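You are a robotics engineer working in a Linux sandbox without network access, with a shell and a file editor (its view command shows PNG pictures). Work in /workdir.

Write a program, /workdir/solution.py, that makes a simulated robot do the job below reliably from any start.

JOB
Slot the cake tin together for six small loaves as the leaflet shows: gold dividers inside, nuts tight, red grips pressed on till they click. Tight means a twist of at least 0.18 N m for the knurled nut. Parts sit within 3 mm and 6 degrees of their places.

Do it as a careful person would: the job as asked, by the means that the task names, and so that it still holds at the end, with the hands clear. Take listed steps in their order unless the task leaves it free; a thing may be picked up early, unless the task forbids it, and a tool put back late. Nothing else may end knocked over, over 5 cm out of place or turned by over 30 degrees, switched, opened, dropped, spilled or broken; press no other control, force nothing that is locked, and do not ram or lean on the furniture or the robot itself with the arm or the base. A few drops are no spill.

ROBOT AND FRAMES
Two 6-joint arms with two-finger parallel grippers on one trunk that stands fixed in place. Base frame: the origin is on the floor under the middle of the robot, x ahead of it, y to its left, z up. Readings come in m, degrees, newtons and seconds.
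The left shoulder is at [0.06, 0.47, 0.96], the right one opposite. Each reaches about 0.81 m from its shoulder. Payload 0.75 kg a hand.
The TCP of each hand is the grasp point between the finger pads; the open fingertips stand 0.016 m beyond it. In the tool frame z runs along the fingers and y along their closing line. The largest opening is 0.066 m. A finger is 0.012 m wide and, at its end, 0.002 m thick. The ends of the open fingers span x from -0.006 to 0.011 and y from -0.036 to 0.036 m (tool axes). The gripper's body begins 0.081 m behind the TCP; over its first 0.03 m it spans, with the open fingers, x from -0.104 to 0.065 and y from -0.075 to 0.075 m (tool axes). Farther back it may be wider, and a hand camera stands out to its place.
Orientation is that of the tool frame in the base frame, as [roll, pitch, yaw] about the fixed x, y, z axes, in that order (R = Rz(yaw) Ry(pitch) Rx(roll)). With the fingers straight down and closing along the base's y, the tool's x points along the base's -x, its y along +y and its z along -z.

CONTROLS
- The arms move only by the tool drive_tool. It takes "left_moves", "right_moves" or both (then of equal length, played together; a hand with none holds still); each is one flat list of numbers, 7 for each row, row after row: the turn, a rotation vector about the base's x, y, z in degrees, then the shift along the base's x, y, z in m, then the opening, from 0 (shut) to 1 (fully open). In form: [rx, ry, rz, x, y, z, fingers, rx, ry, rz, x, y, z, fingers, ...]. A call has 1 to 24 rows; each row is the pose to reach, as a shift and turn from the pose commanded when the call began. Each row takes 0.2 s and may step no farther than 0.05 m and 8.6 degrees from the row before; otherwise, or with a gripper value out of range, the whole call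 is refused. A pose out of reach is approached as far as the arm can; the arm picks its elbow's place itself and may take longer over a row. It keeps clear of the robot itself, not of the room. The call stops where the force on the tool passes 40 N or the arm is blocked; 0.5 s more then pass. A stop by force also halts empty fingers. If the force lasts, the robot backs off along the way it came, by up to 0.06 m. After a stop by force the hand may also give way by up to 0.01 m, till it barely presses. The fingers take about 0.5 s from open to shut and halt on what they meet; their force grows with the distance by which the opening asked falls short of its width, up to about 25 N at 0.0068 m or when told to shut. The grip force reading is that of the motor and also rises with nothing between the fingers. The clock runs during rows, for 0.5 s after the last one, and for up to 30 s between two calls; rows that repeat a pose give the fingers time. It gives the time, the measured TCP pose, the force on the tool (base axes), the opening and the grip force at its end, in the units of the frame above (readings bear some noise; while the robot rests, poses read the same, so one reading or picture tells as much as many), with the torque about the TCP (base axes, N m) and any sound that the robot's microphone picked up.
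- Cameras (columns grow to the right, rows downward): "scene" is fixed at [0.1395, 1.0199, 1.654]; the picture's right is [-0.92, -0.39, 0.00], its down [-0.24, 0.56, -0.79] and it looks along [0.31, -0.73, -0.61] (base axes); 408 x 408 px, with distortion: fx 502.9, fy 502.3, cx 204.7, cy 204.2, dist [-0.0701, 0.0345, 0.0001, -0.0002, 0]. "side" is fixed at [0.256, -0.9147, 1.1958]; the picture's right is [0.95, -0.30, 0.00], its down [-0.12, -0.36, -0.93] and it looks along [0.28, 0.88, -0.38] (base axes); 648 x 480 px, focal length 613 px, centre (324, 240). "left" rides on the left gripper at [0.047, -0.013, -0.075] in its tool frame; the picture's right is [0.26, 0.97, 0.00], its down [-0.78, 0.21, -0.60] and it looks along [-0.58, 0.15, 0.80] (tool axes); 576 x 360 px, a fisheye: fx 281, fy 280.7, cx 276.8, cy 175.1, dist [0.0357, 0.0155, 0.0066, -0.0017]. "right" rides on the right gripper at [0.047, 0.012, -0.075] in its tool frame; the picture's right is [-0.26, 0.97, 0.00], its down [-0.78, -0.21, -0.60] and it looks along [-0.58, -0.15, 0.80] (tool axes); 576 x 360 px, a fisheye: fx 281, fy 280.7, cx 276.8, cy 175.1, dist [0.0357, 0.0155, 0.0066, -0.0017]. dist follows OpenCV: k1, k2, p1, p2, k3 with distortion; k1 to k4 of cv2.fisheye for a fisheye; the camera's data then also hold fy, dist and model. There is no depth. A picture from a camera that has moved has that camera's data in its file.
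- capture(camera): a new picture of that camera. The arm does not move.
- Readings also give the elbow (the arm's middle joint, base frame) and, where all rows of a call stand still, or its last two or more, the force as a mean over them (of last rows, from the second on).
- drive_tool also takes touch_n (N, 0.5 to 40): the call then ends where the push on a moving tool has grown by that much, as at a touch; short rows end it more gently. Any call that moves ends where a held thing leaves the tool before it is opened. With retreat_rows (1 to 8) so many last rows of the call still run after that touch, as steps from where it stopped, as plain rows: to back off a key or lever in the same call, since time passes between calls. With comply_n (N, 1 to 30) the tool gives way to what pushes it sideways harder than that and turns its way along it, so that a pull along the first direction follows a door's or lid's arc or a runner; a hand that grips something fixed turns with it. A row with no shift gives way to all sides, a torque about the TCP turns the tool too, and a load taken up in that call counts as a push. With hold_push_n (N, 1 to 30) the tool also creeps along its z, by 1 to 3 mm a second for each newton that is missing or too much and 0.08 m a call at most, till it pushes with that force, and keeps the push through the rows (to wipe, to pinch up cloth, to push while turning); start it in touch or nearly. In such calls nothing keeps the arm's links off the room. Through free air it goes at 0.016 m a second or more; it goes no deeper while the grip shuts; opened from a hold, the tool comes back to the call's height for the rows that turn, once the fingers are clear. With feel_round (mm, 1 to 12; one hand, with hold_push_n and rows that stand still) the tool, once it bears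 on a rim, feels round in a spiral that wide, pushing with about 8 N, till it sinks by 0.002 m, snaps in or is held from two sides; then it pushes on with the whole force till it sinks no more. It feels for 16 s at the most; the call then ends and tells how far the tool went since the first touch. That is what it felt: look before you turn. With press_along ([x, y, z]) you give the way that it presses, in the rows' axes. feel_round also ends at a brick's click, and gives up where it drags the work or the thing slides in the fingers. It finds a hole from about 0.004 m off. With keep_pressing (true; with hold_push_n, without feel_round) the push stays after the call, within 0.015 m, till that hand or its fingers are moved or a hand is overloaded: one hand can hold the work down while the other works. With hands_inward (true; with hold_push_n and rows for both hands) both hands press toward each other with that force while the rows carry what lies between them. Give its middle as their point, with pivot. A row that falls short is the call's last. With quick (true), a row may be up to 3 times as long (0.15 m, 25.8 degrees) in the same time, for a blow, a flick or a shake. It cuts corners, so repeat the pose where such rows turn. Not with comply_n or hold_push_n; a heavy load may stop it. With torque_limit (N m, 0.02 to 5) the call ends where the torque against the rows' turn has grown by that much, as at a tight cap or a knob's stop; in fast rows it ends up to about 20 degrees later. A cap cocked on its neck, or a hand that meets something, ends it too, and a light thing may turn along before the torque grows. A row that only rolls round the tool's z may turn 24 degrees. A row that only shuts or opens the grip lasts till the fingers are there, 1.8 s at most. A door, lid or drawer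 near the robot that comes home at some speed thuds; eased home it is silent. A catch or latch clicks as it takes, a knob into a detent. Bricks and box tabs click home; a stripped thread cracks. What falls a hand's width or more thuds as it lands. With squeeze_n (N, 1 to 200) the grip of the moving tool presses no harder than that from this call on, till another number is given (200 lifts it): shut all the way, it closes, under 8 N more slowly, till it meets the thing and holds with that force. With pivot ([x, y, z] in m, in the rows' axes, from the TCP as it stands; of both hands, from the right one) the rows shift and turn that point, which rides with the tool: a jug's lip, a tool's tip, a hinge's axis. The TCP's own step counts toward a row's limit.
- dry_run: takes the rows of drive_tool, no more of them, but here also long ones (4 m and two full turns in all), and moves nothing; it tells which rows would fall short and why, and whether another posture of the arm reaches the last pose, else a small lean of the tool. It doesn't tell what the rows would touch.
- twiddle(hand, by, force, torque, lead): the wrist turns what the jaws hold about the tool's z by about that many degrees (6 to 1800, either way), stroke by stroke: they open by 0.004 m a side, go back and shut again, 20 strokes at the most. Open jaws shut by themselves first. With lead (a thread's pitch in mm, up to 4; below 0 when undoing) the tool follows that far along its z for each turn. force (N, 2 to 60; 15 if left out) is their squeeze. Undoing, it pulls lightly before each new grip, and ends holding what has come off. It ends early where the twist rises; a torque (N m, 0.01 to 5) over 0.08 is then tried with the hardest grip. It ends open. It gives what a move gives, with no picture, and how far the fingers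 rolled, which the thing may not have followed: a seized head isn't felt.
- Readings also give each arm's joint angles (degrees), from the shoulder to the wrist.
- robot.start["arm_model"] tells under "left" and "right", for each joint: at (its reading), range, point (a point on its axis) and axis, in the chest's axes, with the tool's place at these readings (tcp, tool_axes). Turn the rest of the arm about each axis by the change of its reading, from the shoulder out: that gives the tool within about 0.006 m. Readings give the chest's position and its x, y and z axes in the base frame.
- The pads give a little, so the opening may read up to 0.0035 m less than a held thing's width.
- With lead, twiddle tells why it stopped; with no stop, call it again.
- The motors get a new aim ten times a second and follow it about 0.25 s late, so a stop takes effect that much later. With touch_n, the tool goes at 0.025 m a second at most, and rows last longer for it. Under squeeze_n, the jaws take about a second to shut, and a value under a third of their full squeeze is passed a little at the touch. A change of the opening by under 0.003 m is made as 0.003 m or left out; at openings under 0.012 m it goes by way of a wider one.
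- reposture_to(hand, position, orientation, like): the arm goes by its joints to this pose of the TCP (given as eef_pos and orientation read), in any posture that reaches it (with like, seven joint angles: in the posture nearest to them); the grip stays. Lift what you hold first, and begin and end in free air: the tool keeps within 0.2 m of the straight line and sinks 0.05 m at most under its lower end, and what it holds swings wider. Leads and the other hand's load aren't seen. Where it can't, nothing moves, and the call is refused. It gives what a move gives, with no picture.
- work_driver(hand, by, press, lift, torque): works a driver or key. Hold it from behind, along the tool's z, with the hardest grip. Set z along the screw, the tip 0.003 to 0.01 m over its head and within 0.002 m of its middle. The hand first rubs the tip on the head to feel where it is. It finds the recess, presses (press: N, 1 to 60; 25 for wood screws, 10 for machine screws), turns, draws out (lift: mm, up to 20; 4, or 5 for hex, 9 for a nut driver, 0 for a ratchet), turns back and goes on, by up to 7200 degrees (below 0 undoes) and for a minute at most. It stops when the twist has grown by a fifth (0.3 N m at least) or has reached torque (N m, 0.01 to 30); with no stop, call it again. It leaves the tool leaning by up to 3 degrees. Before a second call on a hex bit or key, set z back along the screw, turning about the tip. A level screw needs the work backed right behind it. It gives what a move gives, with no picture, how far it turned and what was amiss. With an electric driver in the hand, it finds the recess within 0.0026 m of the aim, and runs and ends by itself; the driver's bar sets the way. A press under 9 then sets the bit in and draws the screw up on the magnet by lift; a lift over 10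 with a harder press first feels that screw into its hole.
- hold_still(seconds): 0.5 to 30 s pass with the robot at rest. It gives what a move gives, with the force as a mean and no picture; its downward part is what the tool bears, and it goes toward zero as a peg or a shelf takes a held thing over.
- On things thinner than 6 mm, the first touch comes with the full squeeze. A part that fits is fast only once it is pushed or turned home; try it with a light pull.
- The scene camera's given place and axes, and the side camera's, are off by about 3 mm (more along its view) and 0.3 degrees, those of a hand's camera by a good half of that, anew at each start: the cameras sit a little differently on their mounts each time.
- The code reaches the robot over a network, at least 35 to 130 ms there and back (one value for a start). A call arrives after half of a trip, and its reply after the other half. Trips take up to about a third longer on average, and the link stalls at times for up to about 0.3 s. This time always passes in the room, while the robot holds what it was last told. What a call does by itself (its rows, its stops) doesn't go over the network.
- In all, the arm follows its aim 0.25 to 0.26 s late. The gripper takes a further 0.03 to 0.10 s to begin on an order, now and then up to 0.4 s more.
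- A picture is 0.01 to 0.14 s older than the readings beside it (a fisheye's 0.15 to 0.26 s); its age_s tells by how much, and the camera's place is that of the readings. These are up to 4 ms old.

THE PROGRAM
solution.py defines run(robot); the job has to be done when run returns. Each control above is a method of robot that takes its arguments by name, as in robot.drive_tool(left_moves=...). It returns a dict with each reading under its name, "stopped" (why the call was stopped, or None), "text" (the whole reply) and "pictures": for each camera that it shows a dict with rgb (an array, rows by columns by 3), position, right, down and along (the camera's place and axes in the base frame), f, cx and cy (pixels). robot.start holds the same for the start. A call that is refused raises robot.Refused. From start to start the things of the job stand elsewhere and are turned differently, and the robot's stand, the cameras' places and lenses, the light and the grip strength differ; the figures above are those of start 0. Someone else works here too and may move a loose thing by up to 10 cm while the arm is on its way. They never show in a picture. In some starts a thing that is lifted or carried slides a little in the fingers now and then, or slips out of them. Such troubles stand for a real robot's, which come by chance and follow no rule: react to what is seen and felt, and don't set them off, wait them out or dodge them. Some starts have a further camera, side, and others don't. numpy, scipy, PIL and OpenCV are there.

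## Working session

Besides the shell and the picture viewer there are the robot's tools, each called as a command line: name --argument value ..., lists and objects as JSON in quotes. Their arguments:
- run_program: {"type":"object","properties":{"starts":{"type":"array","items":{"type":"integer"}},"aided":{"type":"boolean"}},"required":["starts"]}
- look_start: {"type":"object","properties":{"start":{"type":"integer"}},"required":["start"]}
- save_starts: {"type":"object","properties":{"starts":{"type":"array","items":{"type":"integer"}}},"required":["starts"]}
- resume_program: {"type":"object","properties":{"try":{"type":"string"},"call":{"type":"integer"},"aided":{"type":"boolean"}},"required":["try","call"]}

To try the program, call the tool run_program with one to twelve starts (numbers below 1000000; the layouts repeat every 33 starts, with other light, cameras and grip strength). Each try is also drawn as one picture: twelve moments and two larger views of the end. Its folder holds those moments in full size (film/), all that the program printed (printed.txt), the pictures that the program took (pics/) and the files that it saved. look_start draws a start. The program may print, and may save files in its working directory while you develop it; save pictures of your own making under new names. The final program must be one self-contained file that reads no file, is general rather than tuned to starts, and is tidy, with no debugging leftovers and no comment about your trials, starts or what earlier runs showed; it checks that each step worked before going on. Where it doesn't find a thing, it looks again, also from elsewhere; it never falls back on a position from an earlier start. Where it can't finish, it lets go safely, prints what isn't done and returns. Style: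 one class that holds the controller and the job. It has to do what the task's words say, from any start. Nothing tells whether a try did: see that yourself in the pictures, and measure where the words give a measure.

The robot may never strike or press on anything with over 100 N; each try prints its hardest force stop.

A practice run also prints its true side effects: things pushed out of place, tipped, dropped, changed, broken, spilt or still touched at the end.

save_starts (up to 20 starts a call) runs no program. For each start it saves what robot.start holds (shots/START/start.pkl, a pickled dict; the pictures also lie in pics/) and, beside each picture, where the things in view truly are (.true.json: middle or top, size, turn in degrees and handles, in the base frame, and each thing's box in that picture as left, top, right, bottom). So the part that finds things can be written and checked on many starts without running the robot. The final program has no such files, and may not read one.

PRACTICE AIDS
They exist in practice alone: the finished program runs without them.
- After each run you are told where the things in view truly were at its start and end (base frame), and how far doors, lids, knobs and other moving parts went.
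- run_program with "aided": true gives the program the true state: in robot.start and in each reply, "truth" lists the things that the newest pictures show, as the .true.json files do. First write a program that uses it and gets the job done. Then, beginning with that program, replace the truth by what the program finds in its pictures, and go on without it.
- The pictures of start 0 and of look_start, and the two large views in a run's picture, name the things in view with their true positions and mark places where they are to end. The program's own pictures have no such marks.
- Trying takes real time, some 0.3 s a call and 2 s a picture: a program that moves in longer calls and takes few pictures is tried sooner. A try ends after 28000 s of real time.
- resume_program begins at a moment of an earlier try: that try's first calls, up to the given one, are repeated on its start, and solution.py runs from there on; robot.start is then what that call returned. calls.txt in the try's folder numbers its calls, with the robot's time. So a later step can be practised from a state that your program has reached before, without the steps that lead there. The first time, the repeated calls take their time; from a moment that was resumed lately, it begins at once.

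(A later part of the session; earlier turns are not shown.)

```bash
cd /workdir && ls && wc -l p*.py && cat p4_c_loose.py
```

```text
an1.py
an2.py
an3.py
bak10
bak7
bak8
bak9
base0.py
bundle0.pkl
data.py
dev.py
devwrap.py
e1.py
e2.py
e3.py
e4.py
ed.py
exp.py
exp_fric.py
faults
final_061.py
fit_finger.py
kin.py
lg.sh
lp.py
m1.py
m2.py
mk.sh
mock.py
mont.py
o1.txt
o2.txt
p1_geo.py
p2_vis.py
p2_w_sweep.py
p3_parts.py
p3_q_loose.py
p3_r_hand.py
p3_s_arm.py
p4_a_core.py
p4_b_survey.py
p4_c_loose.py
p4_d_tin.py
p4_e_walls.py
p4_f_nuts.py
p4_g_grips.py
p4_h_job.py
p5_run.py
pc.py
pics
pk.py
plot.py
replay.py
runs
rv.py
s1.py
s2.py
s3.py
s4.py
s5.py
s6.py
s7.py
s8.py
s9.py
shots
sim.py
simall.sh
solution.py
start0
t.py
t10.py
t11.py
t12.py
t13.py
t14.py
t15.py
t16.py
t17.py
t18.py
t19.py
t2.py
t20.py
t21.py
t22.py
t23.py
t24.py
t25.py
t26.py
t27.py
t28.py
t3.py
t4.py
t5.py
t6.py
t7.py
t8.py
t9.py
truthutil.py
v
x1.py
x2.py
x3.py
x4.py
x5.py
xc.py
   108 p1_geo.py
   381 p2_vis.py
    67 p2_w_sweep.py
   111 p3_parts.py
   179 p3_q_loose.py
    83 p3_r_hand.py
   169 p3_s_arm.py
   441 p4_a_core.py
   174 p4_b_survey.py
   152 p4_c_loose.py
   161 p4_d_tin.py
   268 p4_e_walls.py
   226 p4_f_nuts.py
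    87 p4_g_grips.py
   162 p4_h_job.py
     4 p5_run.py
    12 pc.py
     9 pk.py
    22 plot.py
  2816 total

    # ---- nuts and grips that lie loose

    def holds_at(self, arm, point, depth, opening, headings, leans, *unwanted):
        """The ways of pinching a point for which the hand has reach and room, each with its cost."""
        points, holds = self.obstacles(*unwanted), []
        points = points[length(points - point) < 0.28]
        for heading, lean in product(headings, leans):
            tool = pinch(point, hand_axes(heading, lean * DEG), depth)
            tips = apply(tool, list(product((8 * MM, -2.3 * MM), (-opening / 2, opening / 2), [TIP])))
            raised = max(0, *((TABLE + BOARD_THICK + 2 * MM - tip[2]) * (self.board_edge(tip)[0] < 2 * MM) for tip in tips))
            tool = shifted(tool, raised * Z)
            strain = effort(arm, tool)
            if strain <= 1:
                fingers, body = room(tool, opening, points, TABLE + BOARD_THICK)
                if fingers > 1.5 * MM and body > 5 * MM:
                    swing = abs(wrap(heading - bearing(arm, point)))
                    cost = strain ** 2 + abs(lean) / 60 + swing / 4 + 3 * MM / fingers + 6 * MM / body + raised / (3 * MM)
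                    holds.append(Record(tool=tool, lean=lean, opening=opening, raised=raised, cost=cost))
        return holds

    def part_holds(self, part, leans, by_ends=True):
        """The ways in which the left hand can take a loose nut or grip."""
        frame = world(part)
        place = frame[:3, 3]
        if part.name == "nut":
            width, depth = 2 * NUT_RADIUS, 4 * MM
            headings = np.arange(12) * 30 * DEG if part.flat else self.board_edge(place)[1] + np.array([0, np.pi])
        else:
            width, depth = 2 * GRIP_HALF[0 if by_ends else 1], 5 * MM
            headings = yaw_of(frame) + np.array([0, np.pi]) + by_ends * np.pi / 2
        holds = self.holds_at(self.left, place, depth, width + 0.014, headings, leans, part)
        for hold in holds:
            hold.width = width
        return holds

    def hover(self, tool):
        """A pose over this one of the left hand, from which its camera sees what the fingers point at."""
        way, points = tool[:3, 2] / tool[2, 2] if tool[2, 0] < 0 else Z, self.obstacles()
        for height in (0.06, 0.08, 0.1, 0.12):
            over = within_reach(self.left, shifted(tool, height * way))
            if min(room(over, OPEN, points, TABLE)) > 0.012:
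                break
        return over

    def part_near(self, name, place):
        return next((part for part in self.parts(name) if length(world(part)[:3, 3] - place) < 0.02), None)

    def look_again(self, part, tool):
        """Looks at a loose part from over a pose of the left hand, and searches if it has gone. Returns it if it is there."""
        arm, place = self.left, world(part)[:3, 3]
        arm.opening = OPEN
        self.fly([(arm, self.hover(tool))])
        self.loose = without(self.loose, part)
        self.note_loose(self.look(arm).views[0], place[:2] - 0.045, place[:2] + 0.045)
        if self.part_near(part.name, place) is None:
            self.search_loose(place)
        return self.part_near(part.name, place)

    def take(self, part, choose):
        """Takes a loose part with the hold that `choose` picks for it. Returns that hold, or None."""
        arm, hold = self.left, choose(part)
        for _ in range(3):
            part = hold and self.look_again(part, hold.tool)
            hold = part and choose(part)
            if hold is None:
                return None
            if np.all(np.array(apart(arm.hand.local, self.hover(hold.tool))) < (0.022, 20 * DEG)):
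                break
        else:
            self.fly([(arm, self.hover(hold.tool))])
        arm.opening = hold.opening
        if not self.close_on([(arm, hold.tool)], hold.width):
            self.let_go(hold.opening, arm, height=0.06)
            self.look_again(part, hold.tool)
            return None
        frame = inverse(arm.hand.local) @ world(part)
        self.hold(arm, part, shifted(frame, -frame[1, 3] * Y))
        part.shape = TAKEN_NUT if part.name == "nut" else part.shape
        self.rise(0.03, arm, step=0.015)
        return hold

    def free_spots(self, part):
        """Places on the small stand's board with the most room around them, and near the left arm."""
        others = [body for body in without(self.bodies + self.loose, part, self.small) if body is not self.left.held]
        points = np.vstack([apply(world(body), body.shape.points) for body in others])[:, :2]
        spots = apply(self.small.local, [(x, y, BOARD_THICK) for x in np.linspace(-0.105, 0.105, 8)
                                         for y in np.linspace(-0.13, -0.03, 5)])
        merit = [min(length(points - spot[:2]).min(), 0.055) - 0.15 * max(length(spot - self.left.shoulder), 0.5)
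                 for spot in spots]
        return spots[np.argsort(merit)[::-1][:6]]

    def puts(self, part, opening, leans):
        """The ways in which the left hand can set a nut or a grip down on a free spot."""
        height, depth = (0.011, 5 * MM) if part.name == "grip" else (NUT_HALF, 4 * MM)
        return [put for spot in self.free_spots(part) for put in self.holds_at(
            self.left, spot + height * Z, depth, opening, bearing(self.left, spot) + np.arange(-90, 91, 45) * DEG, leans, part)]

    def move_part(self, part):
        """Moves a loose part to a free spot on the board; a grip is also rolled towards standing on its slot."""
        leans = range(0, 49, 8) if part.name == "nut" else range(-36, 49, 6)

        def choose(seen):
            holds = self.part_holds(seen, leans)
            puts = self.puts(seen, holds[0].opening, leans) if holds else []
            pairs = [(hold.cost + put.cost + roll_cost(self.left, seen, put.tool @ inverse(hold.tool) @ world(seen)),
                      hold, put) for hold in holds for put in puts]
            if not pairs:
                return None
            _, hold, hold.put = min(pairs, key=lambda pair: pair[0])
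            return hold

        hold = self.take(part, choose)
        if hold is not None:
            self.set_down(self.left, hold.put.tool, hold.opening)
        return hold is not None

    def set_down(self, arm, tool, opening):
        """Sets the held nut or grip on the board, with the hand near this pose, and sees how it has come to lie."""
        part = arm.held
        low = apply(tool @ inverse(arm.hand.local) @ world(part), part.shape.points)[:, 2].min()
        tool = shifted(tool, (TABLE + BOARD_THICK + MM - low) * Z)
        self.carry(arm, shifted(tool, 0.024 * Z))
        self.lower(arm, tool)
        hang(part, self.small)
        self.let_go(opening, arm, height=0.06)
        self.fingers(OPEN, arm)
        self.look_again(part, tool)

    def fetch(self, name, choose):
        """Takes a nut or a grip in a way that `choose` accepts, after finding or moving one where that is needed."""
        for attempt in range(12):
            if not self.parts(name):
                self.search_loose()
            if not self.parts(name):
                raise RuntimeError(f"can't find another {name}")
            parts = sorted(self.parts(name), key=lambda part: roll_cost(self.left, part, world(part)))
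            ready = [(hold.cost, part) for part, hold in zip(parts, map(choose, parts)) if hold]
            if not ready:
                self.move_part(parts[attempt // 3 % len(parts)])
            elif hold := self.take(min(ready, key=lambda pair: pair[0])[1], choose):
                return hold
        raise RuntimeError(f"can't get hold of a {name}")

    def install(self, part, place):
        """Notes that a nut has been set on its stud, or a grip on its wall."""
        place.part, part.parent, self.loose = part, self.plate, without(self.loose, part)
        if part.name == "nut":
            part.local, deviations = shifted(place.seat, (THREAD - 0.7 * PITCH) * Z), spread((0.2, 0.2, 0.7), 0)
        else:
            part.local, deviations = place.seat, spread((2, 0.5, 2), (2, 2, 1))
        self.bodies.append(self.enrol(part, deviations))
```

```bash
cd /workdir && cat p4_b_survey.py p4_h_job.py
```

```text
    # ---- finding things

    def locate(self, node, views, low, high, yaws):
        """Searches a part of the table for the plate or a stand, with the walls that it carries."""
        group = [node] + [wall for wall in self.walls if hangs_on(wall, node)]
        known = [body for body in self.bodies if not hangs_on(body, node)]
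        fixed = [view for view in views if view.node.parent is None]
        guesses = []
        for some in [fixed] * bool(fixed) + [[view] for view in views if view.node.parent is not None]:
            for frame, merit in sweep(some, node, group, low, high, yaws, solids_of(known), count=2):
                taken = any(apart(frame, body.local)[0] < 0.18 for body in known if body.parent is None)
                if merit > 3 and not taken and all(apart(frame, other)[0] > 8 * MM for other in guesses):
                    guesses.append(frame)
        before, best = node.local, None
        self.loosen(node, planar(12, 3), anew=True)
        for node.local in guesses:
            result = self.weigh(views, group + known, 6000)
            count, share = self.evidence(result, node)
            result.frame, result.worth = node.local, result.merit - 0.3 * result.count.sum()
            if count > 30 and share > 0.42 and (best is None or result.worth > best.worth):
                best = result
        node.local = before if best is None else best.frame
        if best is not None:
            self.bodies = known + group + [body for body in without(self.bodies, *known, *group)]
            self.believe(best)
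        return best is not None

    def reconcile(self, views):
        """Fits the belief to some views, and calibrates an arm anew if its picture doesn't agree with the rest."""
        result = self.weigh(views, self.bodies, 6000)
        doubtful = [(arm, view) for view, share in zip(views, result.by_view) for arm in self.arms
                    if view.node.parent is arm.hand and share < 0.64]
        if doubtful:
            for node in (self.plate, self.small, self.large):
                self.loosen(node, planar(2, 0.4))
            for arm, view in doubtful:
                self.calibrate(arm, view)
            result = self.weigh(views, self.bodies)
        if result.total > 0.4:
            self.believe(result)

    def survey(self):
        """Finds the stands and the plate, which way the pegs run and which walls are gold."""
        regions = [(self.small, (0.35, 0.05), (0.72, 0.52), np.arange(-114, -65, 3) * DEG),
                   (self.large, (0.35, -0.55), (0.72, -0.1), np.arange(-24, 25, 3) * DEG),
                   (self.plate, (0.3, -0.25), (0.72, 0.25), np.arange(-45, 45, 3) * DEG)]
        kept = []
        for left, right, lean in (((0.34, 0.3), (0.37, -0.1), -6), ((0.33, 0.1), (0.37, -0.36), -3),
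                                  ((0.3, 0.45), (0.3, -0.02), -14), ((0.42, 0.3), (0.42, -0.25), 0)):
            self.fly([(arm, pose((*place, 1.04), hand_axes(0, lean * DEG)))
                      for arm, place in zip(self.arms, (left, right))], 1.0)
            views = self.views(*self.arms, fixed=True)
            if self.bodies:
                self.reconcile(views)
            for _ in range(2):
                found = [region for region in regions if self.locate(region[0], views, *region[1:])]
                regions = without(regions, *found)
                if found:
                    self.reconcile(views)
            if not regions:
                for view in views:
                    view.by_hand, view.node = view.node.parent is not None, make_node(world(view.node))
                kept += views
                if len(kept) > len(views) and self.tell_pegs([view for view in kept if view.by_hand]):
                    break
        else:
            raise RuntimeError("can't make out the " + (regions[0][0].name if regions else "pegs"))
        for stand, golden in ((self.small, 1), (self.large, 2)):
            order = np.argsort(-goldness(kept, stand.walls, solids_of(self.bodies)))
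            for rank, index in enumerate(order):
                stand.walls[index].gold = rank < golden
            stand.home = stand.local
        self.front = apply(self.small.local, box_corners(*self.small.shape.boxes[0]))[:, 0].min()
        # The leaflet leans behind the stands, and the hands keep out of there.
        x, y = self.front + 0.365, (self.small.local + self.large.local)[1, 3] / 2
        self.backdrop = np.array([(x + 0.3 * z, y + side, TABLE + z)
                                  for side in np.linspace(-0.18, 0.18, 19) for z in np.linspace(0, 0.33, 17)])

    def tell_pegs(self, views):
        """Turns the plate's frame so that its x runs along the pegs' rows. False if the pictures don't tell."""
        solids = solids_of(without(self.bodies, self.plate))
        frames = [self.plate.local @ flat(0, 0, 0, angle) for angle in (0, 90 * DEG)]
        found = [peg_darkness(views, frame, solids) for frame in frames]
        dark = [np.mean(values) if values else 0.08 for values in found]
        if not any(found) or abs(dark[0] - dark[1]) < 0.12:
            return False
        self.plate.local = frames[np.argmax(dark)]
        self.loosen(self.plate, planar(1.5, 0.4), anew=True)
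        return True

    def confirm(self, node, *arms):
        """Looks at the plate or a stand, and searches for it if it isn't where it was. True if it was there."""
        result = self.look(*arms)
        count, share = self.evidence(result, node)
        if count > 15 and share > 0.4:
            return True
        place, yaw = node.local[:3, 3], yaw_of(node.local)
        for attempt in range(3):
            if attempt:
                heading = bearing(arms[0], place) + (attempt - 1) * 0.5
                self.fly([(arms[0], self.viewpoint(arms[0], place, 0.3, heading))], CARRY_HEIGHT)
            views = self.views(*arms, fixed=True)
            if self.locate(node, views, place - 0.13, place + 0.13, yaw + np.arange(-42, 43, 3) * DEG):
                self.reconcile(views)
                return False
        raise RuntimeError(f"can't find the {node.name}")

    def board_edge(self, place):
        """How far a place lies outside the small stand's board, and the heading that leads out over the nearest edge."""
        distance, out = off_board(self.small.local, self.small.shape, place)
        return distance, yaw_of(self.small.local) + np.arctan2(out[1], out[0])

    def supports(self, place, size):
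        """The floors on which a thing of this size may lie at a place, and the edge on which it may lean, if any."""
        outside, heading = self.board_edge(place)
        on_plate = np.abs(apply(inverse(self.plate.local), place)[:2]).max() < PLATE_HALF
        floors = [TABLE + BOARD_THICK] * int(outside < 7 * MM) + [TABLE + PLATE_THICK * on_plate] * int(outside > 5 * MM)
        return floors, heading if -5 * MM < outside < size + 10 * MM else None

    def note_loose(self, view, low, high):
        """Brings the list of loose nuts and grips up to date with what a view shows of a part of the table."""
        others = [body for body in self.bodies if body.parent is not None]
        solids = solids_of(others) + [(self.plate.local, np.array([[(-0.11, -0.11, 0), (0.11, 0.11, 0.1)]]))] * any(
            body.parent is self.plate for body in others)
        eye, found = world(view.node)[:3, 3], []
        for name, shape, spot, fit_part, least in (("nut", NUT, spot_nuts, fit_nut, 0.5),
                                                   ("grip", GRIP, spot_grips, fit_grip, 0.4)):
            for guess in spot(view, solids, low, high):
                result = fit_part([view], guess, *self.supports(guess[:3, 3], shape.points[:, 0].max()), others)
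                part = make_node(result.frame, None, shape, name)
                part.flat, part.range = result.flat, length(result.frame[:3, 3] - eye)
                shows = np.isfinite(seen_colours([view], apply(part.local, shape.points), [])).mean()
                fresh = all(apart(part.local, other.local)[0] > 0.015 for other in found)
                if result.merit > least and shows > 0.85 and fresh:
                    found.append(part)
        for old in self.loose:
            place = world(old)[:3, 3]
            around = place + np.c_[circle(0.02, 6), np.zeros(6)]
            in_sight = (not np.isnan(seen_colours([view], around, solids)).any() and length(place - eye) < 0.3
                        and np.all((low < around[:, :2]) & (around[:, :2] < high)))
            same = [part for part in found if part.name == old.name and length(part.local[:3, 3] - place) < 0.02]
            if same and same[0].range > 1.5 * old.range and apart(same[0].local, world(old))[0] < 6 * MM:
                found = without(found, same[0])
            elif same or in_sight:
                self.loose = without(self.loose, old)
        for part in found:
            if self.board_edge(part.local[:3, 3])[0] < 0:
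                hang(part, self.small)
        self.loose += found
        return found

    def parts(self, name):
        return [part for part in self.loose if part.name == name]

    def missing(self):
        """Whether fewer nuts or grips are known to lie loose than the tin still needs."""
        bare = [place.name for place in self.corners + self.sides if place.part is None]
        return any(len(self.parts(name)) < bare.count(name) for name in bare)

    def search_loose(self, near=None):
        """Looks over the table, first around a place if one is given, till no nut or grip is missing."""
        arm = self.left
        places = [] if near is None else [near, *near + np.c_[circle(0.075, 5), np.zeros(5)]]
        places += [apply(self.small.local, (x, y, 0)) for x, y in (
            (0.11, -0.1), (-0.08, -0.1), (0.19, -0.14), (0, -0.2), (-0.2, -0.05), (0.07, 0.04), (-0.08, 0.05),
            (0.2, -0.02), (-0.2, -0.18), (0.3, -0.12), (0, -0.08), (0.2, 0.1), (-0.3, -0.1))]
        places += list(self.plate.local[:3, 3] + np.c_[circle(0.18, 8), np.zeros(8)])
        for place in places:
            if not self.missing():
                break
            arm.opening = OPEN
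            self.fly([(arm, self.viewpoint(arm, place, 0.26))], CARRY_HEIGHT)
            self.note_loose(self.look(arm).views[0], (self.front - 0.1, -0.3), (self.front + 0.33, 0.72))

    # ---- mishaps

    def shows(self, part):
        """Looks at a part from up to two sides. True if it is where it is believed to be."""
        place = apply(world(part), part.shape.points.mean(0))
        arm = min((arm for arm in self.arms if arm.held is None), key=lambda arm: length(place - arm.shoulder))
        arm.opening = OPEN
        for swing in (0.5, -0.5):
            tool = self.viewpoint(arm, place, 0.2, bearing(arm, place) + swing, 55, self.other(arm).hand.local)
            self.fly([(arm, tool)], CARRY_HEIGHT)
            count, share = self.evidence(self.look(arm), part)
            if count > 8 and share > 0.45:
                return True
        return False

    def find_fallen(self, part):
        """Sees whether a part has dropped into a place of its own, and searches for a nut or a grip that hasn't."""
        last = world(part)
        if part.name == "wall":
            rests = [(part.stand, part.home), (self.plate, part.seat), (self.plate, shifted(part.seat, SLOT_DEEP * Z))]
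            for part.parent, part.local in sorted(rests, key=lambda rest: length((rest[0].local @ rest[1] - last)[:2, 3])):
                self.loosen(part, spread((8, 0.6, 2), (2, 1.5, 0.3)), anew=True)
                if self.shows(part):
                    return
            raise RuntimeError("a wall has fallen over")
        self.loose = without(self.loose, part)
        for place in self.corners + self.sides:
            if place.part is None and place.name == part.name and length((self.plate.local @ place.seat - last)[:2, 3]) < 0.03:
                self.install(part, place)
            if place.part is part and not self.shows(part):
                place.part, self.bodies, self.nodes = None, without(self.bodies, part), without(self.nodes, part)
        self.search_loose(np.r_[last[:2, 3], TABLE])

    def free_hands(self):
        """Takes the load off the hands, opens those that carry nothing, and lifts them clear."""
        for arm in filter(self.has_lost, self.arms):
            hang(arm.held, None)
            self.fallen.append(arm.held)
            arm.held = None
        self.relax(*self.arms)
        for arm in self.arms:
            if arm.held is None:
                self.let_go(arm.opening or min(OPEN, arm.gap + 0.016), arm, height=np.clip(0.97 - arm.hand.local[2, 3], 0, 0.06))
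            else:
                self.rise(max(0, CARRY_HEIGHT - arm.hand.local[2, 3]) if arm.held.name == "wall" else 0.025, arm, step=0.012)

    def put_back(self, arm):
        """Sets a held wall back into its stand, or a nut or a grip on to the board."""
        part = arm.held
        if part.name == "wall":
            tool = part.stand.local @ part.home @ inverse(world(part)) @ arm.hand.local
            self.fly([(arm, shifted(tool, 0.03 * Z))], CARRY_HEIGHT)
            self.go([(arm, shifted(tool, 0.025 * Z))], MM)
            self.lower(arm, tool)
            hang(part, part.stand)
            self.let_go(WALL_OPENING, arm, height=0.06)
        else:
            puts = self.puts(part, arm.gap + 0.016, range(0, 33, 8))
            held = inverse(arm.hand.local) @ world(part)
            put = min(puts, key=lambda put: put.cost + angle_between((put.tool @ held)[:3, 2], Z) / (10 * DEG))
            self.set_down(arm, put.tool, put.opening)

    def recover(self):
        """Gets the hands free, and sees where things are now."""
        self.free_hands()
        if self.front is None:
            return
        for node in (self.plate, self.small, self.large):
            self.loosen(node, planar(3, 1))
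        if self.left.held is not None and self.left.held.name != "wall":
            self.put_back(self.left)
        arm, place = self.left if self.left.held is None else self.right, self.plate.local[:3, 3]
        arm.opening = OPEN
        self.fly([(arm, self.viewpoint(arm, place, 0.3, avoid=self.other(arm).hand.local))], CARRY_HEIGHT)
        self.confirm(self.plate, arm)
        while self.fallen:
            self.find_fallen(self.fallen[0])
            self.fallen.pop(0)

    def persist(self, step):
        """Does a step, and takes it up again after a mishap. False if it can't be done."""
        for attempt in range(10):
            try:
                if attempt:
                    self.recover()
                step()
                return True
            except Exception as trouble:
                print("Trouble:", trouble)
        return False

    # ---- the steps of the leaflet

    def prepare(self):
        work = self.work_pose()
        self.make_room(work)
        self.turn_tin(work)
        self.park(self.right)

    def side_walls(self):
        if self.small.walls[-1].parent is self.small and (slide := self.stand_slide(self.plate.local)).any():
            self.slide_stand(self.left, self.small, self.small.walls[0], slide)
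        self.place_walls(self.left, self.small, False, LONG_ROWS[::2])

    def middle_divider(self):
        wall = next(wall for wall in self.small.walls if wall.gold)
        back = (self.small.home - self.small.local)[:3, 3]
        if wall.parent is self.small and length(back) > STAND_LEEWAY:
            self.slide_stand(self.left, self.small, wall, back - 0.034 * unit(back))
        self.place_walls(self.left, self.small, True, LONG_ROWS[1:2])
        self.park(self.left)

    def end_walls(self):
        self.place_walls(self.right, self.large, False, CROSS_ROWS[::3])

    def cross_dividers(self):
        self.place_walls(self.right, self.large, True, CROSS_ROWS[1:3])
        self.centre_walls()

    def next_place(self, places, strain):
        """Brings a stud or a side wall that isn't done within reach, first any that is half done, and returns it."""
        return self.present(sorted((place for place in places if not place.done), key=lambda place: place.part is None), strain)

    def nuts(self):
        while len(tight := [corner for corner in self.corners if corner.done]) < 4:
            # The first nut fixes the walls, wherever they have slid to by then.
            if len(tight) == 1 and abs(self.walls_offset()) > self.leeway:
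                self.leeway += 0.4 * MM
                self.slacken(tight[0])
                self.centre_walls()
            self.fit_nut_on(self.next_place(self.corners, self.stud_strain))

    def grips(self):
        while not all(side.done for side in self.sides):
            self.fit_grip_on(self.next_place(self.sides, self.grip_strain))

    def stands_back(self):
        for arm, stand in zip(self.arms, (self.small, self.large)):
            self.park(self.other(arm))
            self.return_stand(arm, stand)

    def withdraw(self):
        for arm in self.arms:
            if arm.held is not None:
                self.put_back(arm)
        self.park(*self.arms)

    def steps(self):
        return [self.survey, self.prepare, self.side_walls, self.middle_divider, self.end_walls, self.cross_dividers,
                self.nuts, self.grips, self.stands_back]

    def do_job(self):
        self.take_weight(self.arms)
        steps = self.steps()
        while steps and self.persist(steps[0]):
            steps.pop(0)
        if steps:
            print("Not done:", ", ".join(step.__name__.replace("_", " ") for step in steps))
            self.fallen = []
            self.persist(self.free_hands)
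        self.persist(self.withdraw)
```

```bash
cd /workdir && cat p4_a_core.py
```

```text
# ----------------------------------------------------------------- the job

CLEAR_HEIGHT, CARRY_HEIGHT = 0.89, 0.935
WALL_OPENING, CLIP_OPENING = 0.022, 0.036
STAND_LEEWAY = 0.042
# Where to try a wall next, along and across itself, each time that it meets something on its way down.
FEELING = MM * np.array([(0, 0, 0), (0, 0, 0), (0, 1.5, 0), (0, -1.5, 0), (2, 0, 0), (-2, 0, 0)])
PAD = np.array([PAD_X, 0, 11 * MM])


def planar(shift_mm, turn_deg):
    return spread((shift_mm, shift_mm, 0), (0, 0, turn_deg))


def lean_of(wall):
    """The angle by which a wall is tipped about its foot."""
    return np.arcsin(wall.local[2, 1])


class TinFitter:
    """Keeps track of the arms and the parts by sight, and puts the tin together."""

    def __init__(self, robot):
        self.robot, self.readings, self.clicks, self.leeway = robot, robot.start, 0, 1.9 * MM
        self.nodes, self.doubt = [], np.zeros((0, 0))
        self.left, self.right = self.arms = [self.make_arm(side) for side in ("left", "right")]
        self.cameras = [self.enrol(make_node(camera_pose(shot), name=name), spread((3, 3, 5), 0.3))
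                        for name, shot in robot.start["pictures"].items() if name not in ("left", "right")]
        self.plate = self.enrol(make_node(np.eye(4), None, PLATE, "floor plate"), planar(0, 0))
        self.small = self.make_stand("small stand", SMALL_STAND, LONG_WALL, SMALL_ROWS)
        self.large = self.make_stand("large stand", LARGE_STAND, CROSS_WALL, LARGE_ROWS)
        self.walls = self.small.walls + self.large.walls
        self.bodies, self.loose, self.fallen, self.front, self.backdrop = [], [], [], None, np.zeros((0, 3))
        self.corners = [Record(name="nut", seat=pose((i * STUD_AT[0], j * STUD_AT[1], NUT_SEAT)), part=None, done=False)
                        for i, j in ((1, 1), (-1, 1), (-1, -1), (1, -1))]
        self.sides = [Record(name="grip", seat=grip_seat(row), part=None, done=False) for row in LONG_ROWS[::2]]

    def make_arm(self, side):
        start = self.robot.start
        arm = arm_geometry(start, side)
        arm.read = pose(start[side + "_eef_pos"], rpy_axes(start[side + "_orientation"]))
        arm.joints, arm.gap = backward(arm, arm.read), start[side + "_finger_gap"]
        arm.aim, arm.slack, arm.bias = arm.joints - lag_model(arm, arm.joints)[0], np.zeros(6), np.zeros(6)
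        arm.opening, arm.held, arm.unreached = OPEN, None, []
        arm.hand = self.enrol(make_node(arm.read), ARM_DOUBT)
        self.assume_errors(arm, np.zeros(len(ARM_DOUBT)))
        arm.pad = self.enrol(make_node(pose(PAD), arm.hand), spread(0, 0))
        shot = start["pictures"][side]
        arm.given = inverse(arm.read) @ camera_pose(shot)
        arm.mount = find_mount(shot, arm.gap, arm.given)
        return arm

    def make_stand(self, name, shape, wall_shape, rows):
        stand = self.enrol(make_node(np.eye(4), None, shape, name), planar(0, 0))
        stand.walls = [self.enrol(make_node(flat(0, y, BOARD_THICK), stand, wall_shape, "wall"),
                                  spread((1, 0.3, 0.2), (0.5, 0, 0.1))) for y in rows]
        for wall in stand.walls:
            wall.stand, wall.home, wall.seat, wall.done = stand, wall.local, None, False
        return stand

    def other(self, arm):
        return self.right if arm is self.left else self.left

    # ---- what is believed, and how surely

    def enrol(self, node, deviations):
        """Gives a node its rows in the joint covariance of all that is estimated."""
        node.rows, node.link = len(self.doubt) + np.arange(len(deviations)), np.eye(6)
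        self.doubt = block_diag(self.doubt, np.diag(deviations ** 2))
        self.nodes.append(node)
        return node

    def loosen(self, node, deviations, anew=False):
        if anew:
            self.doubt[node.rows] = self.doubt[:, node.rows] = 0
        self.doubt[node.rows, node.rows] += deviations ** 2

    def loosen_walls(self, deviation):
        """The walls in the tin may have slid along the pegs' rows, all together."""
        slide = np.zeros(len(self.doubt))
        for wall in self.walls:
            if wall.parent is self.plate:
                slide[wall.rows[:3]] = deviation * wall.local[0, :3]
        self.doubt += np.outer(slide, slide)

    def assume_errors(self, arm, errors, share=1.0):
        """Starts afresh on an arm's errors, with a share of the doubt that there is about any such arm."""
        self.loosen(arm.hand, ARM_DOUBT, anew=True)
        self.doubt[np.ix_(arm.hand.rows, arm.hand.rows)] = share ** 2 * arm_doubt(arm)
        arm.errors, arm.hand.local = errors, true_pose(arm, arm.joints, errors)

    def weigh(self, views, bodies, draws=2500):
        """Fits the belief to some views, without changing it yet."""
        involved = bodies + [view.node for view in views]
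        nodes = [node for node in self.nodes if any(hangs_on(other, node) for other in involved)]
        links = np.zeros((len(nodes), 6, len(self.doubt)))
        for arm in self.arms:
            arm.hand.link = error_link(arm, arm.joints, arm.errors)
        for link, node in zip(links, nodes):
            link[:, node.rows] = node.link
        links = np.vstack(links)
        sizes, ways = np.linalg.eigh(links @ self.doubt @ links.T)
        sizes, ways = np.sqrt(sizes[sizes > 1e-10]), ways[:, sizes > 1e-10]
        before = [node.local for node in nodes]
        result = fit(views, bodies, nodes, ways * sizes, without(self.bodies + self.loose, *bodies), draws)
        for node, local in zip(nodes, before):
            node.local = local
        result.gain, result.bodies, result.views = self.doubt @ links.T @ (ways / sizes), bodies, views
        return result

    def believe(self, result):
        change = result.gain @ result.state
        self.doubt -= result.gain @ (np.eye(len(result.state)) - np.linalg.inv(result.information)) @ result.gain.T
        for node in without(self.nodes, self.left.hand, self.right.hand):
            node.local = node.local @ nudge(change[node.rows])
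        for arm in self.arms:
            arm.errors = arm.errors + change[arm.hand.rows]
            arm.hand.local = true_pose(arm, arm.joints, arm.errors)

    @staticmethod
    def evidence(result, node):
        """How many edge points of a node's bodies a fit could see, and which share of them it found."""
        own = np.array([hangs_on(body, node) for body in result.bodies], bool)
        count = result.count[own].sum()
        return count, result.count[own] @ result.share[own] / (count + 1e-6)

    def place_hand(self, arm, read):
        """Takes a new reading. What the last look told beyond the arm's fixed errors fades on the way."""
        distance, angle = apart(read, arm.read)
        kept, rows = np.exp(-distance / 0.15 - angle / 0.7), arm.hand.rows[-6:]
        self.doubt[rows] *= kept
        self.doubt[:, rows] *= kept
        self.doubt[rows, rows] += (1 - kept ** 2) * DRIFT ** 2
        arm.errors[-6:] *= kept
        arm.read, arm.joints = read, backward(arm, read)
        arm.hand.local = true_pose(arm, arm.joints, arm.errors)

    def obstacles(self, *unwanted):
        """Points on all that is known to stand on the table."""
        bodies = without(self.bodies + self.loose, *unwanted, *(arm.held for arm in self.arms))
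        return np.vstack([apply(world(body), body.shape.points) for body in bodies] + [self.backdrop])

    # ---- looking

    def arm_boxes(self, *arms):
        return [solid for arm in arms for solid in arm_solids(arm, arm.joints, arm.gap, arm.hand.local)]

    def hand_view(self, arm):
        shot = self.robot.capture(camera=arm.side)["pictures"][arm.side]
        self.place_hand(arm, camera_pose(shot) @ inverse(arm.given))
        return make_view(shot, make_node(arm.mount, arm.hand), finger_mask(shot, arm.mount, arm.gap),
                         self.arm_boxes(self.other(arm)))

    def views(self, *arms, fixed=False):
        """New pictures from these hands, and from the fixed cameras if asked."""
        time.sleep(0.25)
        views = [self.hand_view(arm) for arm in arms]
        for camera in self.cameras if fixed else []:
            shot = self.robot.capture(camera=camera.name)["pictures"][camera.name]
            views.append(make_view(shot, camera, None, self.arm_boxes(*self.arms)))
        return views

    def look(self, *arms):
        """Takes pictures and corrects the belief by all that shows where it is expected."""
        views = self.views(*arms)
        self.loosen_walls(0.2 * MM)
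        for node in (self.plate, self.small, self.large):
            self.loosen(node, planar(0.4, 0.1))
        self.see_leans(views)
        whole = self.weigh(views, self.bodies)
        for node in (self.plate, self.small, self.large):
            count, share = self.evidence(whole, node)
            if count > 25 and share < 0.52:
                doubt = self.doubt.copy()
                self.loosen(node, planar(9, 2))
                pushed = self.weigh(views, self.bodies, 6000)
                if self.evidence(pushed, node)[1] > max(0.57, share + 0.17):
                    whole = pushed
                else:
                    self.doubt = doubt
        kept = [body for body, count, share in zip(self.bodies, whole.count, whole.share) if count < 8 or share > 0.25]
        result = self.weigh(views, kept, 4000) if 0 < len(kept) < len(self.bodies) else whole
        if kept and result.total > 0.4 and result.count.sum() > 15:
            self.believe(result)
        return whole

    def calibrate(self, arm, view):
        """Searches widely for the errors of an arm that explain its picture best."""
        best, before, chance = None, (arm.errors, arm.hand.local, self.doubt.copy()), np.random.default_rng(0)
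        for errors in [arm.errors, *chance.multivariate_normal(0 * ARM_DOUBT, arm_doubt(arm), 30)]:
            self.assume_errors(arm, errors, 0.45)
            result = self.weigh([view], self.bodies, 4000)
            share = result.total * result.count.sum() / (result.count.sum() + 10)
            if best is None or share > best.share:
                best = Record(share=share, errors=errors + (result.gain @ result.state)[arm.hand.rows])
            if share > 0.66:
                break
        if best.share > 0.62 or self.front is None:
            self.assume_errors(arm, best.errors)
        else:
            arm.errors, arm.hand.local, self.doubt = before

    # ---- moving

    def note(self, reply):
        self.readings = reply
        self.clicks += any(word in str(reply.get("heard")) for word in ("snap", "click"))
        for arm in self.arms:
            self.place_hand(arm, pose(reply[arm.side + "_eef_pos"], rpy_axes(reply[arm.side + "_orientation"])))
            arm.gap = reply[arm.side + "_finger_gap"]
        return reply

    def send(self, aims, contact=False, **options):
        """Sends rows that take the arms' commanded joints through the aims, given for each side."""
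        arms = [arm for arm in self.arms if arm.side in aims]
        for arm in arms:
            start, rows = forward(arm, arm.aim)[0], []
            for aim in aims[arm.side]:
                rows += self.row(arm, start, aim)
                arm.slack = np.clip(arm.slack + (aim - arm.aim) / lag_model(arm, aim)[1], -1, 1)
                arm.aim = aim
            options[arm.side + "_moves"] = rows
        try:
            reply = self.note(self.robot.drive_tool(**options))
        except self.robot.Refused:
            self.take_weight(arms)
            raise
        short = [arm for arm in arms if f"{arm.side} hand out of reach" in reply["text"]]
        for arm in filter(self.is_far_short, short):
            arm.unreached.append(true_pose(arm, arm.aim, arm.errors))
            reply["stopped"] = "out of reach"
        if reply["stopped"] or short:
            self.take_weight(arms if reply["stopped"] else short)
        elif not contact:
            for arm in arms:
                self.learn_lag(arm)
        for arm in filter(self.has_lost, self.arms):
            raise RuntimeError(f"the {arm.held.name} has slipped out of the fingers")
        return reply

    def is_far_short(self, arm):
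        return apart(*(forward(arm, aim)[0] for aim in (arm.aim, self.aim_for(arm, arm.joints, arm.slack))))[0] > 0.015

    @staticmethod
    def has_lost(arm):
        return arm.held is not None and arm.gap < arm.grasp / 2

    def take_weight(self, arms):
        """Commands arms to stay where they are. After a stop or a shortfall, their command isn't known exactly."""
        for arm in arms:
            arm.slack = np.zeros(6)
            arm.aim = self.aim_for(arm, arm.joints, arm.slack)
            tool = forward(arm, arm.aim)[0]
            angles = Rotation.from_matrix(tool[:3, :3]).as_euler("xyz", degrees=True)
            try:
                self.note(self.robot.reposture_to(hand=arm.side, position=tool[:3, 3].tolist(), orientation=angles.tolist(),
                                                  like=list(self.readings[arm.side + "_joint angles"])))
            except self.robot.Refused:
                arm.aim = arm.joints

    @staticmethod
    def row(arm, start, aim):
        tool = forward(arm, aim)[0]
        return [float(value) for value in
                (*turn_of(tool @ inverse(start)) / DEG, *(tool[:3, 3] - start[:3, 3]), arm.opening / OPEN)]

    @staticmethod
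    def aim_for(arm, joints, slack):
        """The command at which an arm comes to rest at these joint angles, having come from the side of its slack."""
        sag, play = lag_model(arm, joints)
        return joints - sag + slack * play + arm.bias

    def learn_lag(self, arm):
        """Corrects an arm's lead by what it has missed. More than sag and play can explain means a wrong idea of its command."""
        miss = self.aim_for(arm, arm.joints, arm.slack) - arm.aim
        arm.bias = arm.bias - miss * np.where(np.abs(miss) > 0.5 * DEG, 0.85, 0.6)
        if np.abs(arm.bias).max() > 2.3 * DEG:
            arm.bias = np.zeros(6)
            self.take_weight([arm])

    def drive(self, paths, contact=False, **options):
        """Takes arms along paths of joint readings, leading them by their sag and play."""
        arms = [arm for arm in self.arms if arm.side in paths]
        count = max(len(path) for path in paths.values())
        aims, rows = {}, {arm.side: [] for arm in arms}
        for arm in arms:
            path, slack, aims[arm.side] = np.array([arm.joints, *paths[arm.side]]), arm.slack, [arm.aim]
            path = np.array([np.interp(np.linspace(0, len(path) - 1, count + 1), np.arange(len(path)), joint)
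                             for joint in path.T]).T
            for last, joints in zip(path, path[1:]):
                slack = np.clip(slack + (joints - last) / (0.15 * DEG), -1, 1)
                aims[arm.side].append(self.aim_for(arm, joints, slack))
        for k in range(count):
            steps = [apart(*(forward(arm, aim)[0] for aim in aims[arm.side][k:k + 2])) for arm in arms]
            parts = int(np.max(np.divide(steps, (0.046, 8 * DEG)))) + 1
            for side, path in aims.items():
                rows[side] += list(np.linspace(path[k], path[k + 1], parts + 1)[1:])
        for first in range(0, max(1, len(rows[arms[0].side]) - 1), 23):
            reply = self.send({side: path[first:first + 24] for side, path in rows.items()}, contact, **options)
            if reply["stopped"]:
                if not contact:
                    raise RuntimeError(f"a move was stopped: {reply['stopped']}")
                break
        return reply

    @staticmethod
    def route(arm, poses, step=0.038):
        """Joint readings along straight lines through the poses."""
        path = []
        for start, goal in zip([arm.hand.local, *poses], poses):
            count = int(np.max(np.divide(apart(start, goal), (step, step * 180 * DEG)))) + 1
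            path += [joints_for(arm, between(start, goal, (k + 1) / count)) for k in range(count)]
        return path

    @staticmethod
    def air_route(arm, goal, height=CLEAR_HEIGHT):
        """Joint readings of a way that rises to a clear height, swings over by the joints and comes down."""
        start, goal = arm.hand.local, within_reach(arm, goal)
        distance, angle = apart(start, pose((*goal[:2, 3], start[2, 3]), goal))
        if distance < 0.015 and angle < 10 * DEG:
            return TinFitter.route(arm, [goal])
        up, over = (within_reach(arm, shifted(end, max(0, height - end[2, 3]) * Z)) for end in (start, goal))
        first, last = joints_for(arm, up), joints_for(arm, over)
        count = int(max(distance / 0.03, np.abs(last - first).max() / (6 * DEG))) + 1
        poses = [up] if up[2, 3] > start[2, 3] else []
        for share in np.linspace(0, 1, count + 1)[1:]:
            tool = true_pose(arm, first + share * (last - first), arm.errors)
            poses.append(within_reach(arm, shifted(tool, (up[2, 3] + share * (over - up)[2, 3] - tool[2, 3]) * Z)))
        return TinFitter.route(arm, poses + [goal] if over[2, 3] > goal[2, 3] else poses, 0.022 if arm.held else 0.042)

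    def fly(self, goals, height=CLEAR_HEIGHT):
        """Takes hands through the air to their goals, given as (arm, pose). Empty ones make way first where needed."""
        paths = {arm.side: self.air_route(arm, goal, height) for arm, goal in goals}
        tools = []
        for arm in self.arms:
            path = [arm.joints, *paths.get(arm.side, [])]
            tools.append([true_pose(arm, path[round(k)], arm.errors) for k in np.linspace(0, len(path) - 1, 16)])
        if hands_gap(*tools)[1:].min() < min(0.015, hands_gap(*tools)[0]):
            self.park(*(arm for arm in self.arms if arm.opening > 0 and (len(goals) > 1 or arm.side not in paths)))
            paths = {arm.side: self.air_route(arm, goal, height) for arm, goal in goals}
        self.drive(paths)

    def carry(self, arm, goal):
        """Takes a hand with a nut or a grip to its goal, no higher over the table than it has to be."""
        points, held = self.obstacles(), apply(inverse(arm.hand.local) @ world(arm.held), arm.held.shape.points[::3])
        for height in np.arange(0.81, CARRY_HEIGHT, 0.015):
            tools = [true_pose(arm, joints, arm.errors) for joints in self.air_route(arm, goal, height)]
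            if all(min(*room(tool, arm.gap, points, TABLE + 0.02), cdist(apply(tool, held), points).min()) > 0.016
                   for tool in tools if tool[2, 3] > height - MM):
                break
        self.fly([(arm, goal)], height)

    def go(self, goals, tolerance=None, step=0.038, rounds=6):
        """Moves hands straight to their goals, given as (arm, pose), and corrects them till within the tolerance."""
        for _ in range(rounds if tolerance else 1):
            self.drive({arm.side: self.route(arm, [goal], step) for arm, goal in goals})
            goals = [(arm, goal) for arm, goal in goals if tolerance and
                     np.any(np.array(apart(arm.hand.local, goal)) > (tolerance, 7 * tolerance))]
            if not goals:
                break

    def rise(self, height, *arms, step=0.038):
        self.go([(arm, within_reach(arm, shifted(arm.hand.local, height * Z))) for arm in arms], step=step)

    def lower(self, arm, goal, stage=12 * MM, way=Z):
        """Lowers a hand in short stages, so that what it meets gets a light push only. Returns the height left."""
        while True:
            above = arm.hand.local[2, 3] - goal[2, 3]
            drop = min(stage, above + 1.5 * MM)
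            self.drive({arm.side: self.route(arm, [shifted(goal, (above - drop) * way)], 5 * MM)}, contact=True)
            left = arm.hand.local[2, 3] - goal[2, 3]
            if left < MM or above - left < 0.3 * drop:
                return left
            if above - left > drop - 3 * MM:
                self.learn_lag(arm)

    def relax(self, *arms):
        """Takes the load off hands that have been pushing."""
        for arm in arms:
            arm.slack = np.zeros(6)
        self.drive({arm.side: [arm.joints] for arm in arms}, True)

    def fingers(self, opening, *arms, squeeze=200):
        squeezes = np.broadcast_to(squeeze, len(arms))
        for arm, own in zip(arms, np.broadcast_to(opening, len(arms))):
            arm.opening = own
        for force in np.unique(squeezes):
            self.send({arm.side: [arm.aim] * 2 for arm, own in zip(arms, squeezes) if own == force}, True,
                      squeeze_n=float(force))

    def close_on(self, goals, width, squeeze=200):
        """Brings open hands down to their goals and shuts them. True if each has met a thing of that width."""
        arms = [arm for arm, _ in goals]
        self.go([(arm, within_reach(arm, shifted(goal, 0.024 * Z))) for arm, goal in goals], 1.5 * MM)
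        if any(self.lower(arm, goal) > 3.5 * MM for arm, goal in goals):
            return False
        self.go(goals, 1.2 * MM, rounds=2)
        self.fingers(0, *arms, squeeze=squeeze)
        return all(max(0.4 * size, size - 4.5 * MM) < arm.gap < size + 2.5 * MM
                   for arm, size in zip(arms, np.broadcast_to(width, len(arms))))

    def let_go(self, opening, *arms, height=0.045):
        """Opens hands where they are and lifts them clear."""
        for arm in arms:
            arm.held = None
        self.fingers(opening, *arms)
        self.rise(height, *arms, step=0.02)

    def hold(self, arm, part, frame):
        """Notes that a hand holds a part, which has this pose in the tool's frame."""
        arm.held, arm.grasp, arm.pad.local = part, arm.gap, pose(PAD)
        part.parent, part.local = arm.pad, inverse(arm.pad.local) @ frame
        self.loosen(arm.pad, spread((1, 0.25, 1), (0.3, 1, 0.3)), anew=True)

    def park_pose(self, arm):
        return pose(arm.shoulder + (0.24, 0, 0.08), hand_axes(0))

    def park(self, *arms):
        paths = {arm.side: self.air_route(arm, self.park_pose(arm), 0.95) for arm in arms
                 if apart(arm.hand.local, self.park_pose(arm))[0] > 0.03}
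        if paths:
            self.drive(paths)

    def viewpoint(self, arm, target, distance, heading=None, steep=70, avoid=None):
        """An easy pose from which a hand's camera sees the target, clear of the other hand's poses in `avoid`."""
        heading = bearing(arm, target) if heading is None else heading
        choices = []
        for swing, down, farther in product(range(-45, 46, 15), range(30, 76, 10), (1, 1.25, 1.5)):
            axes = hand_axes(heading + swing * DEG, (70 - down) * DEG)
            eye = target - distance * farther * hand_axes(heading + swing * DEG, (90 - down) * DEG)[:, 2]
            tool = pose(eye - axes @ arm.mount[:3, 3], axes)
            if tool[2, 3] > CLEAR_HEIGHT:
                choices.append((max(effort(arm, tool), 0.6) ** 2 + abs(swing) / 60 + abs(down - steep) / 40 + farther, tool))
        points = self.obstacles()
        for _, tool in sorted(choices, key=lambda choice: choice[0]):
            tool = within_reach(arm, tool)
            if min(room(tool, OPEN, points, TABLE)) > 0.03 and (avoid is None or hands_gap(tool, avoid).min() > 0.025):
                return tool
        raise RuntimeError("no place to look from")
```

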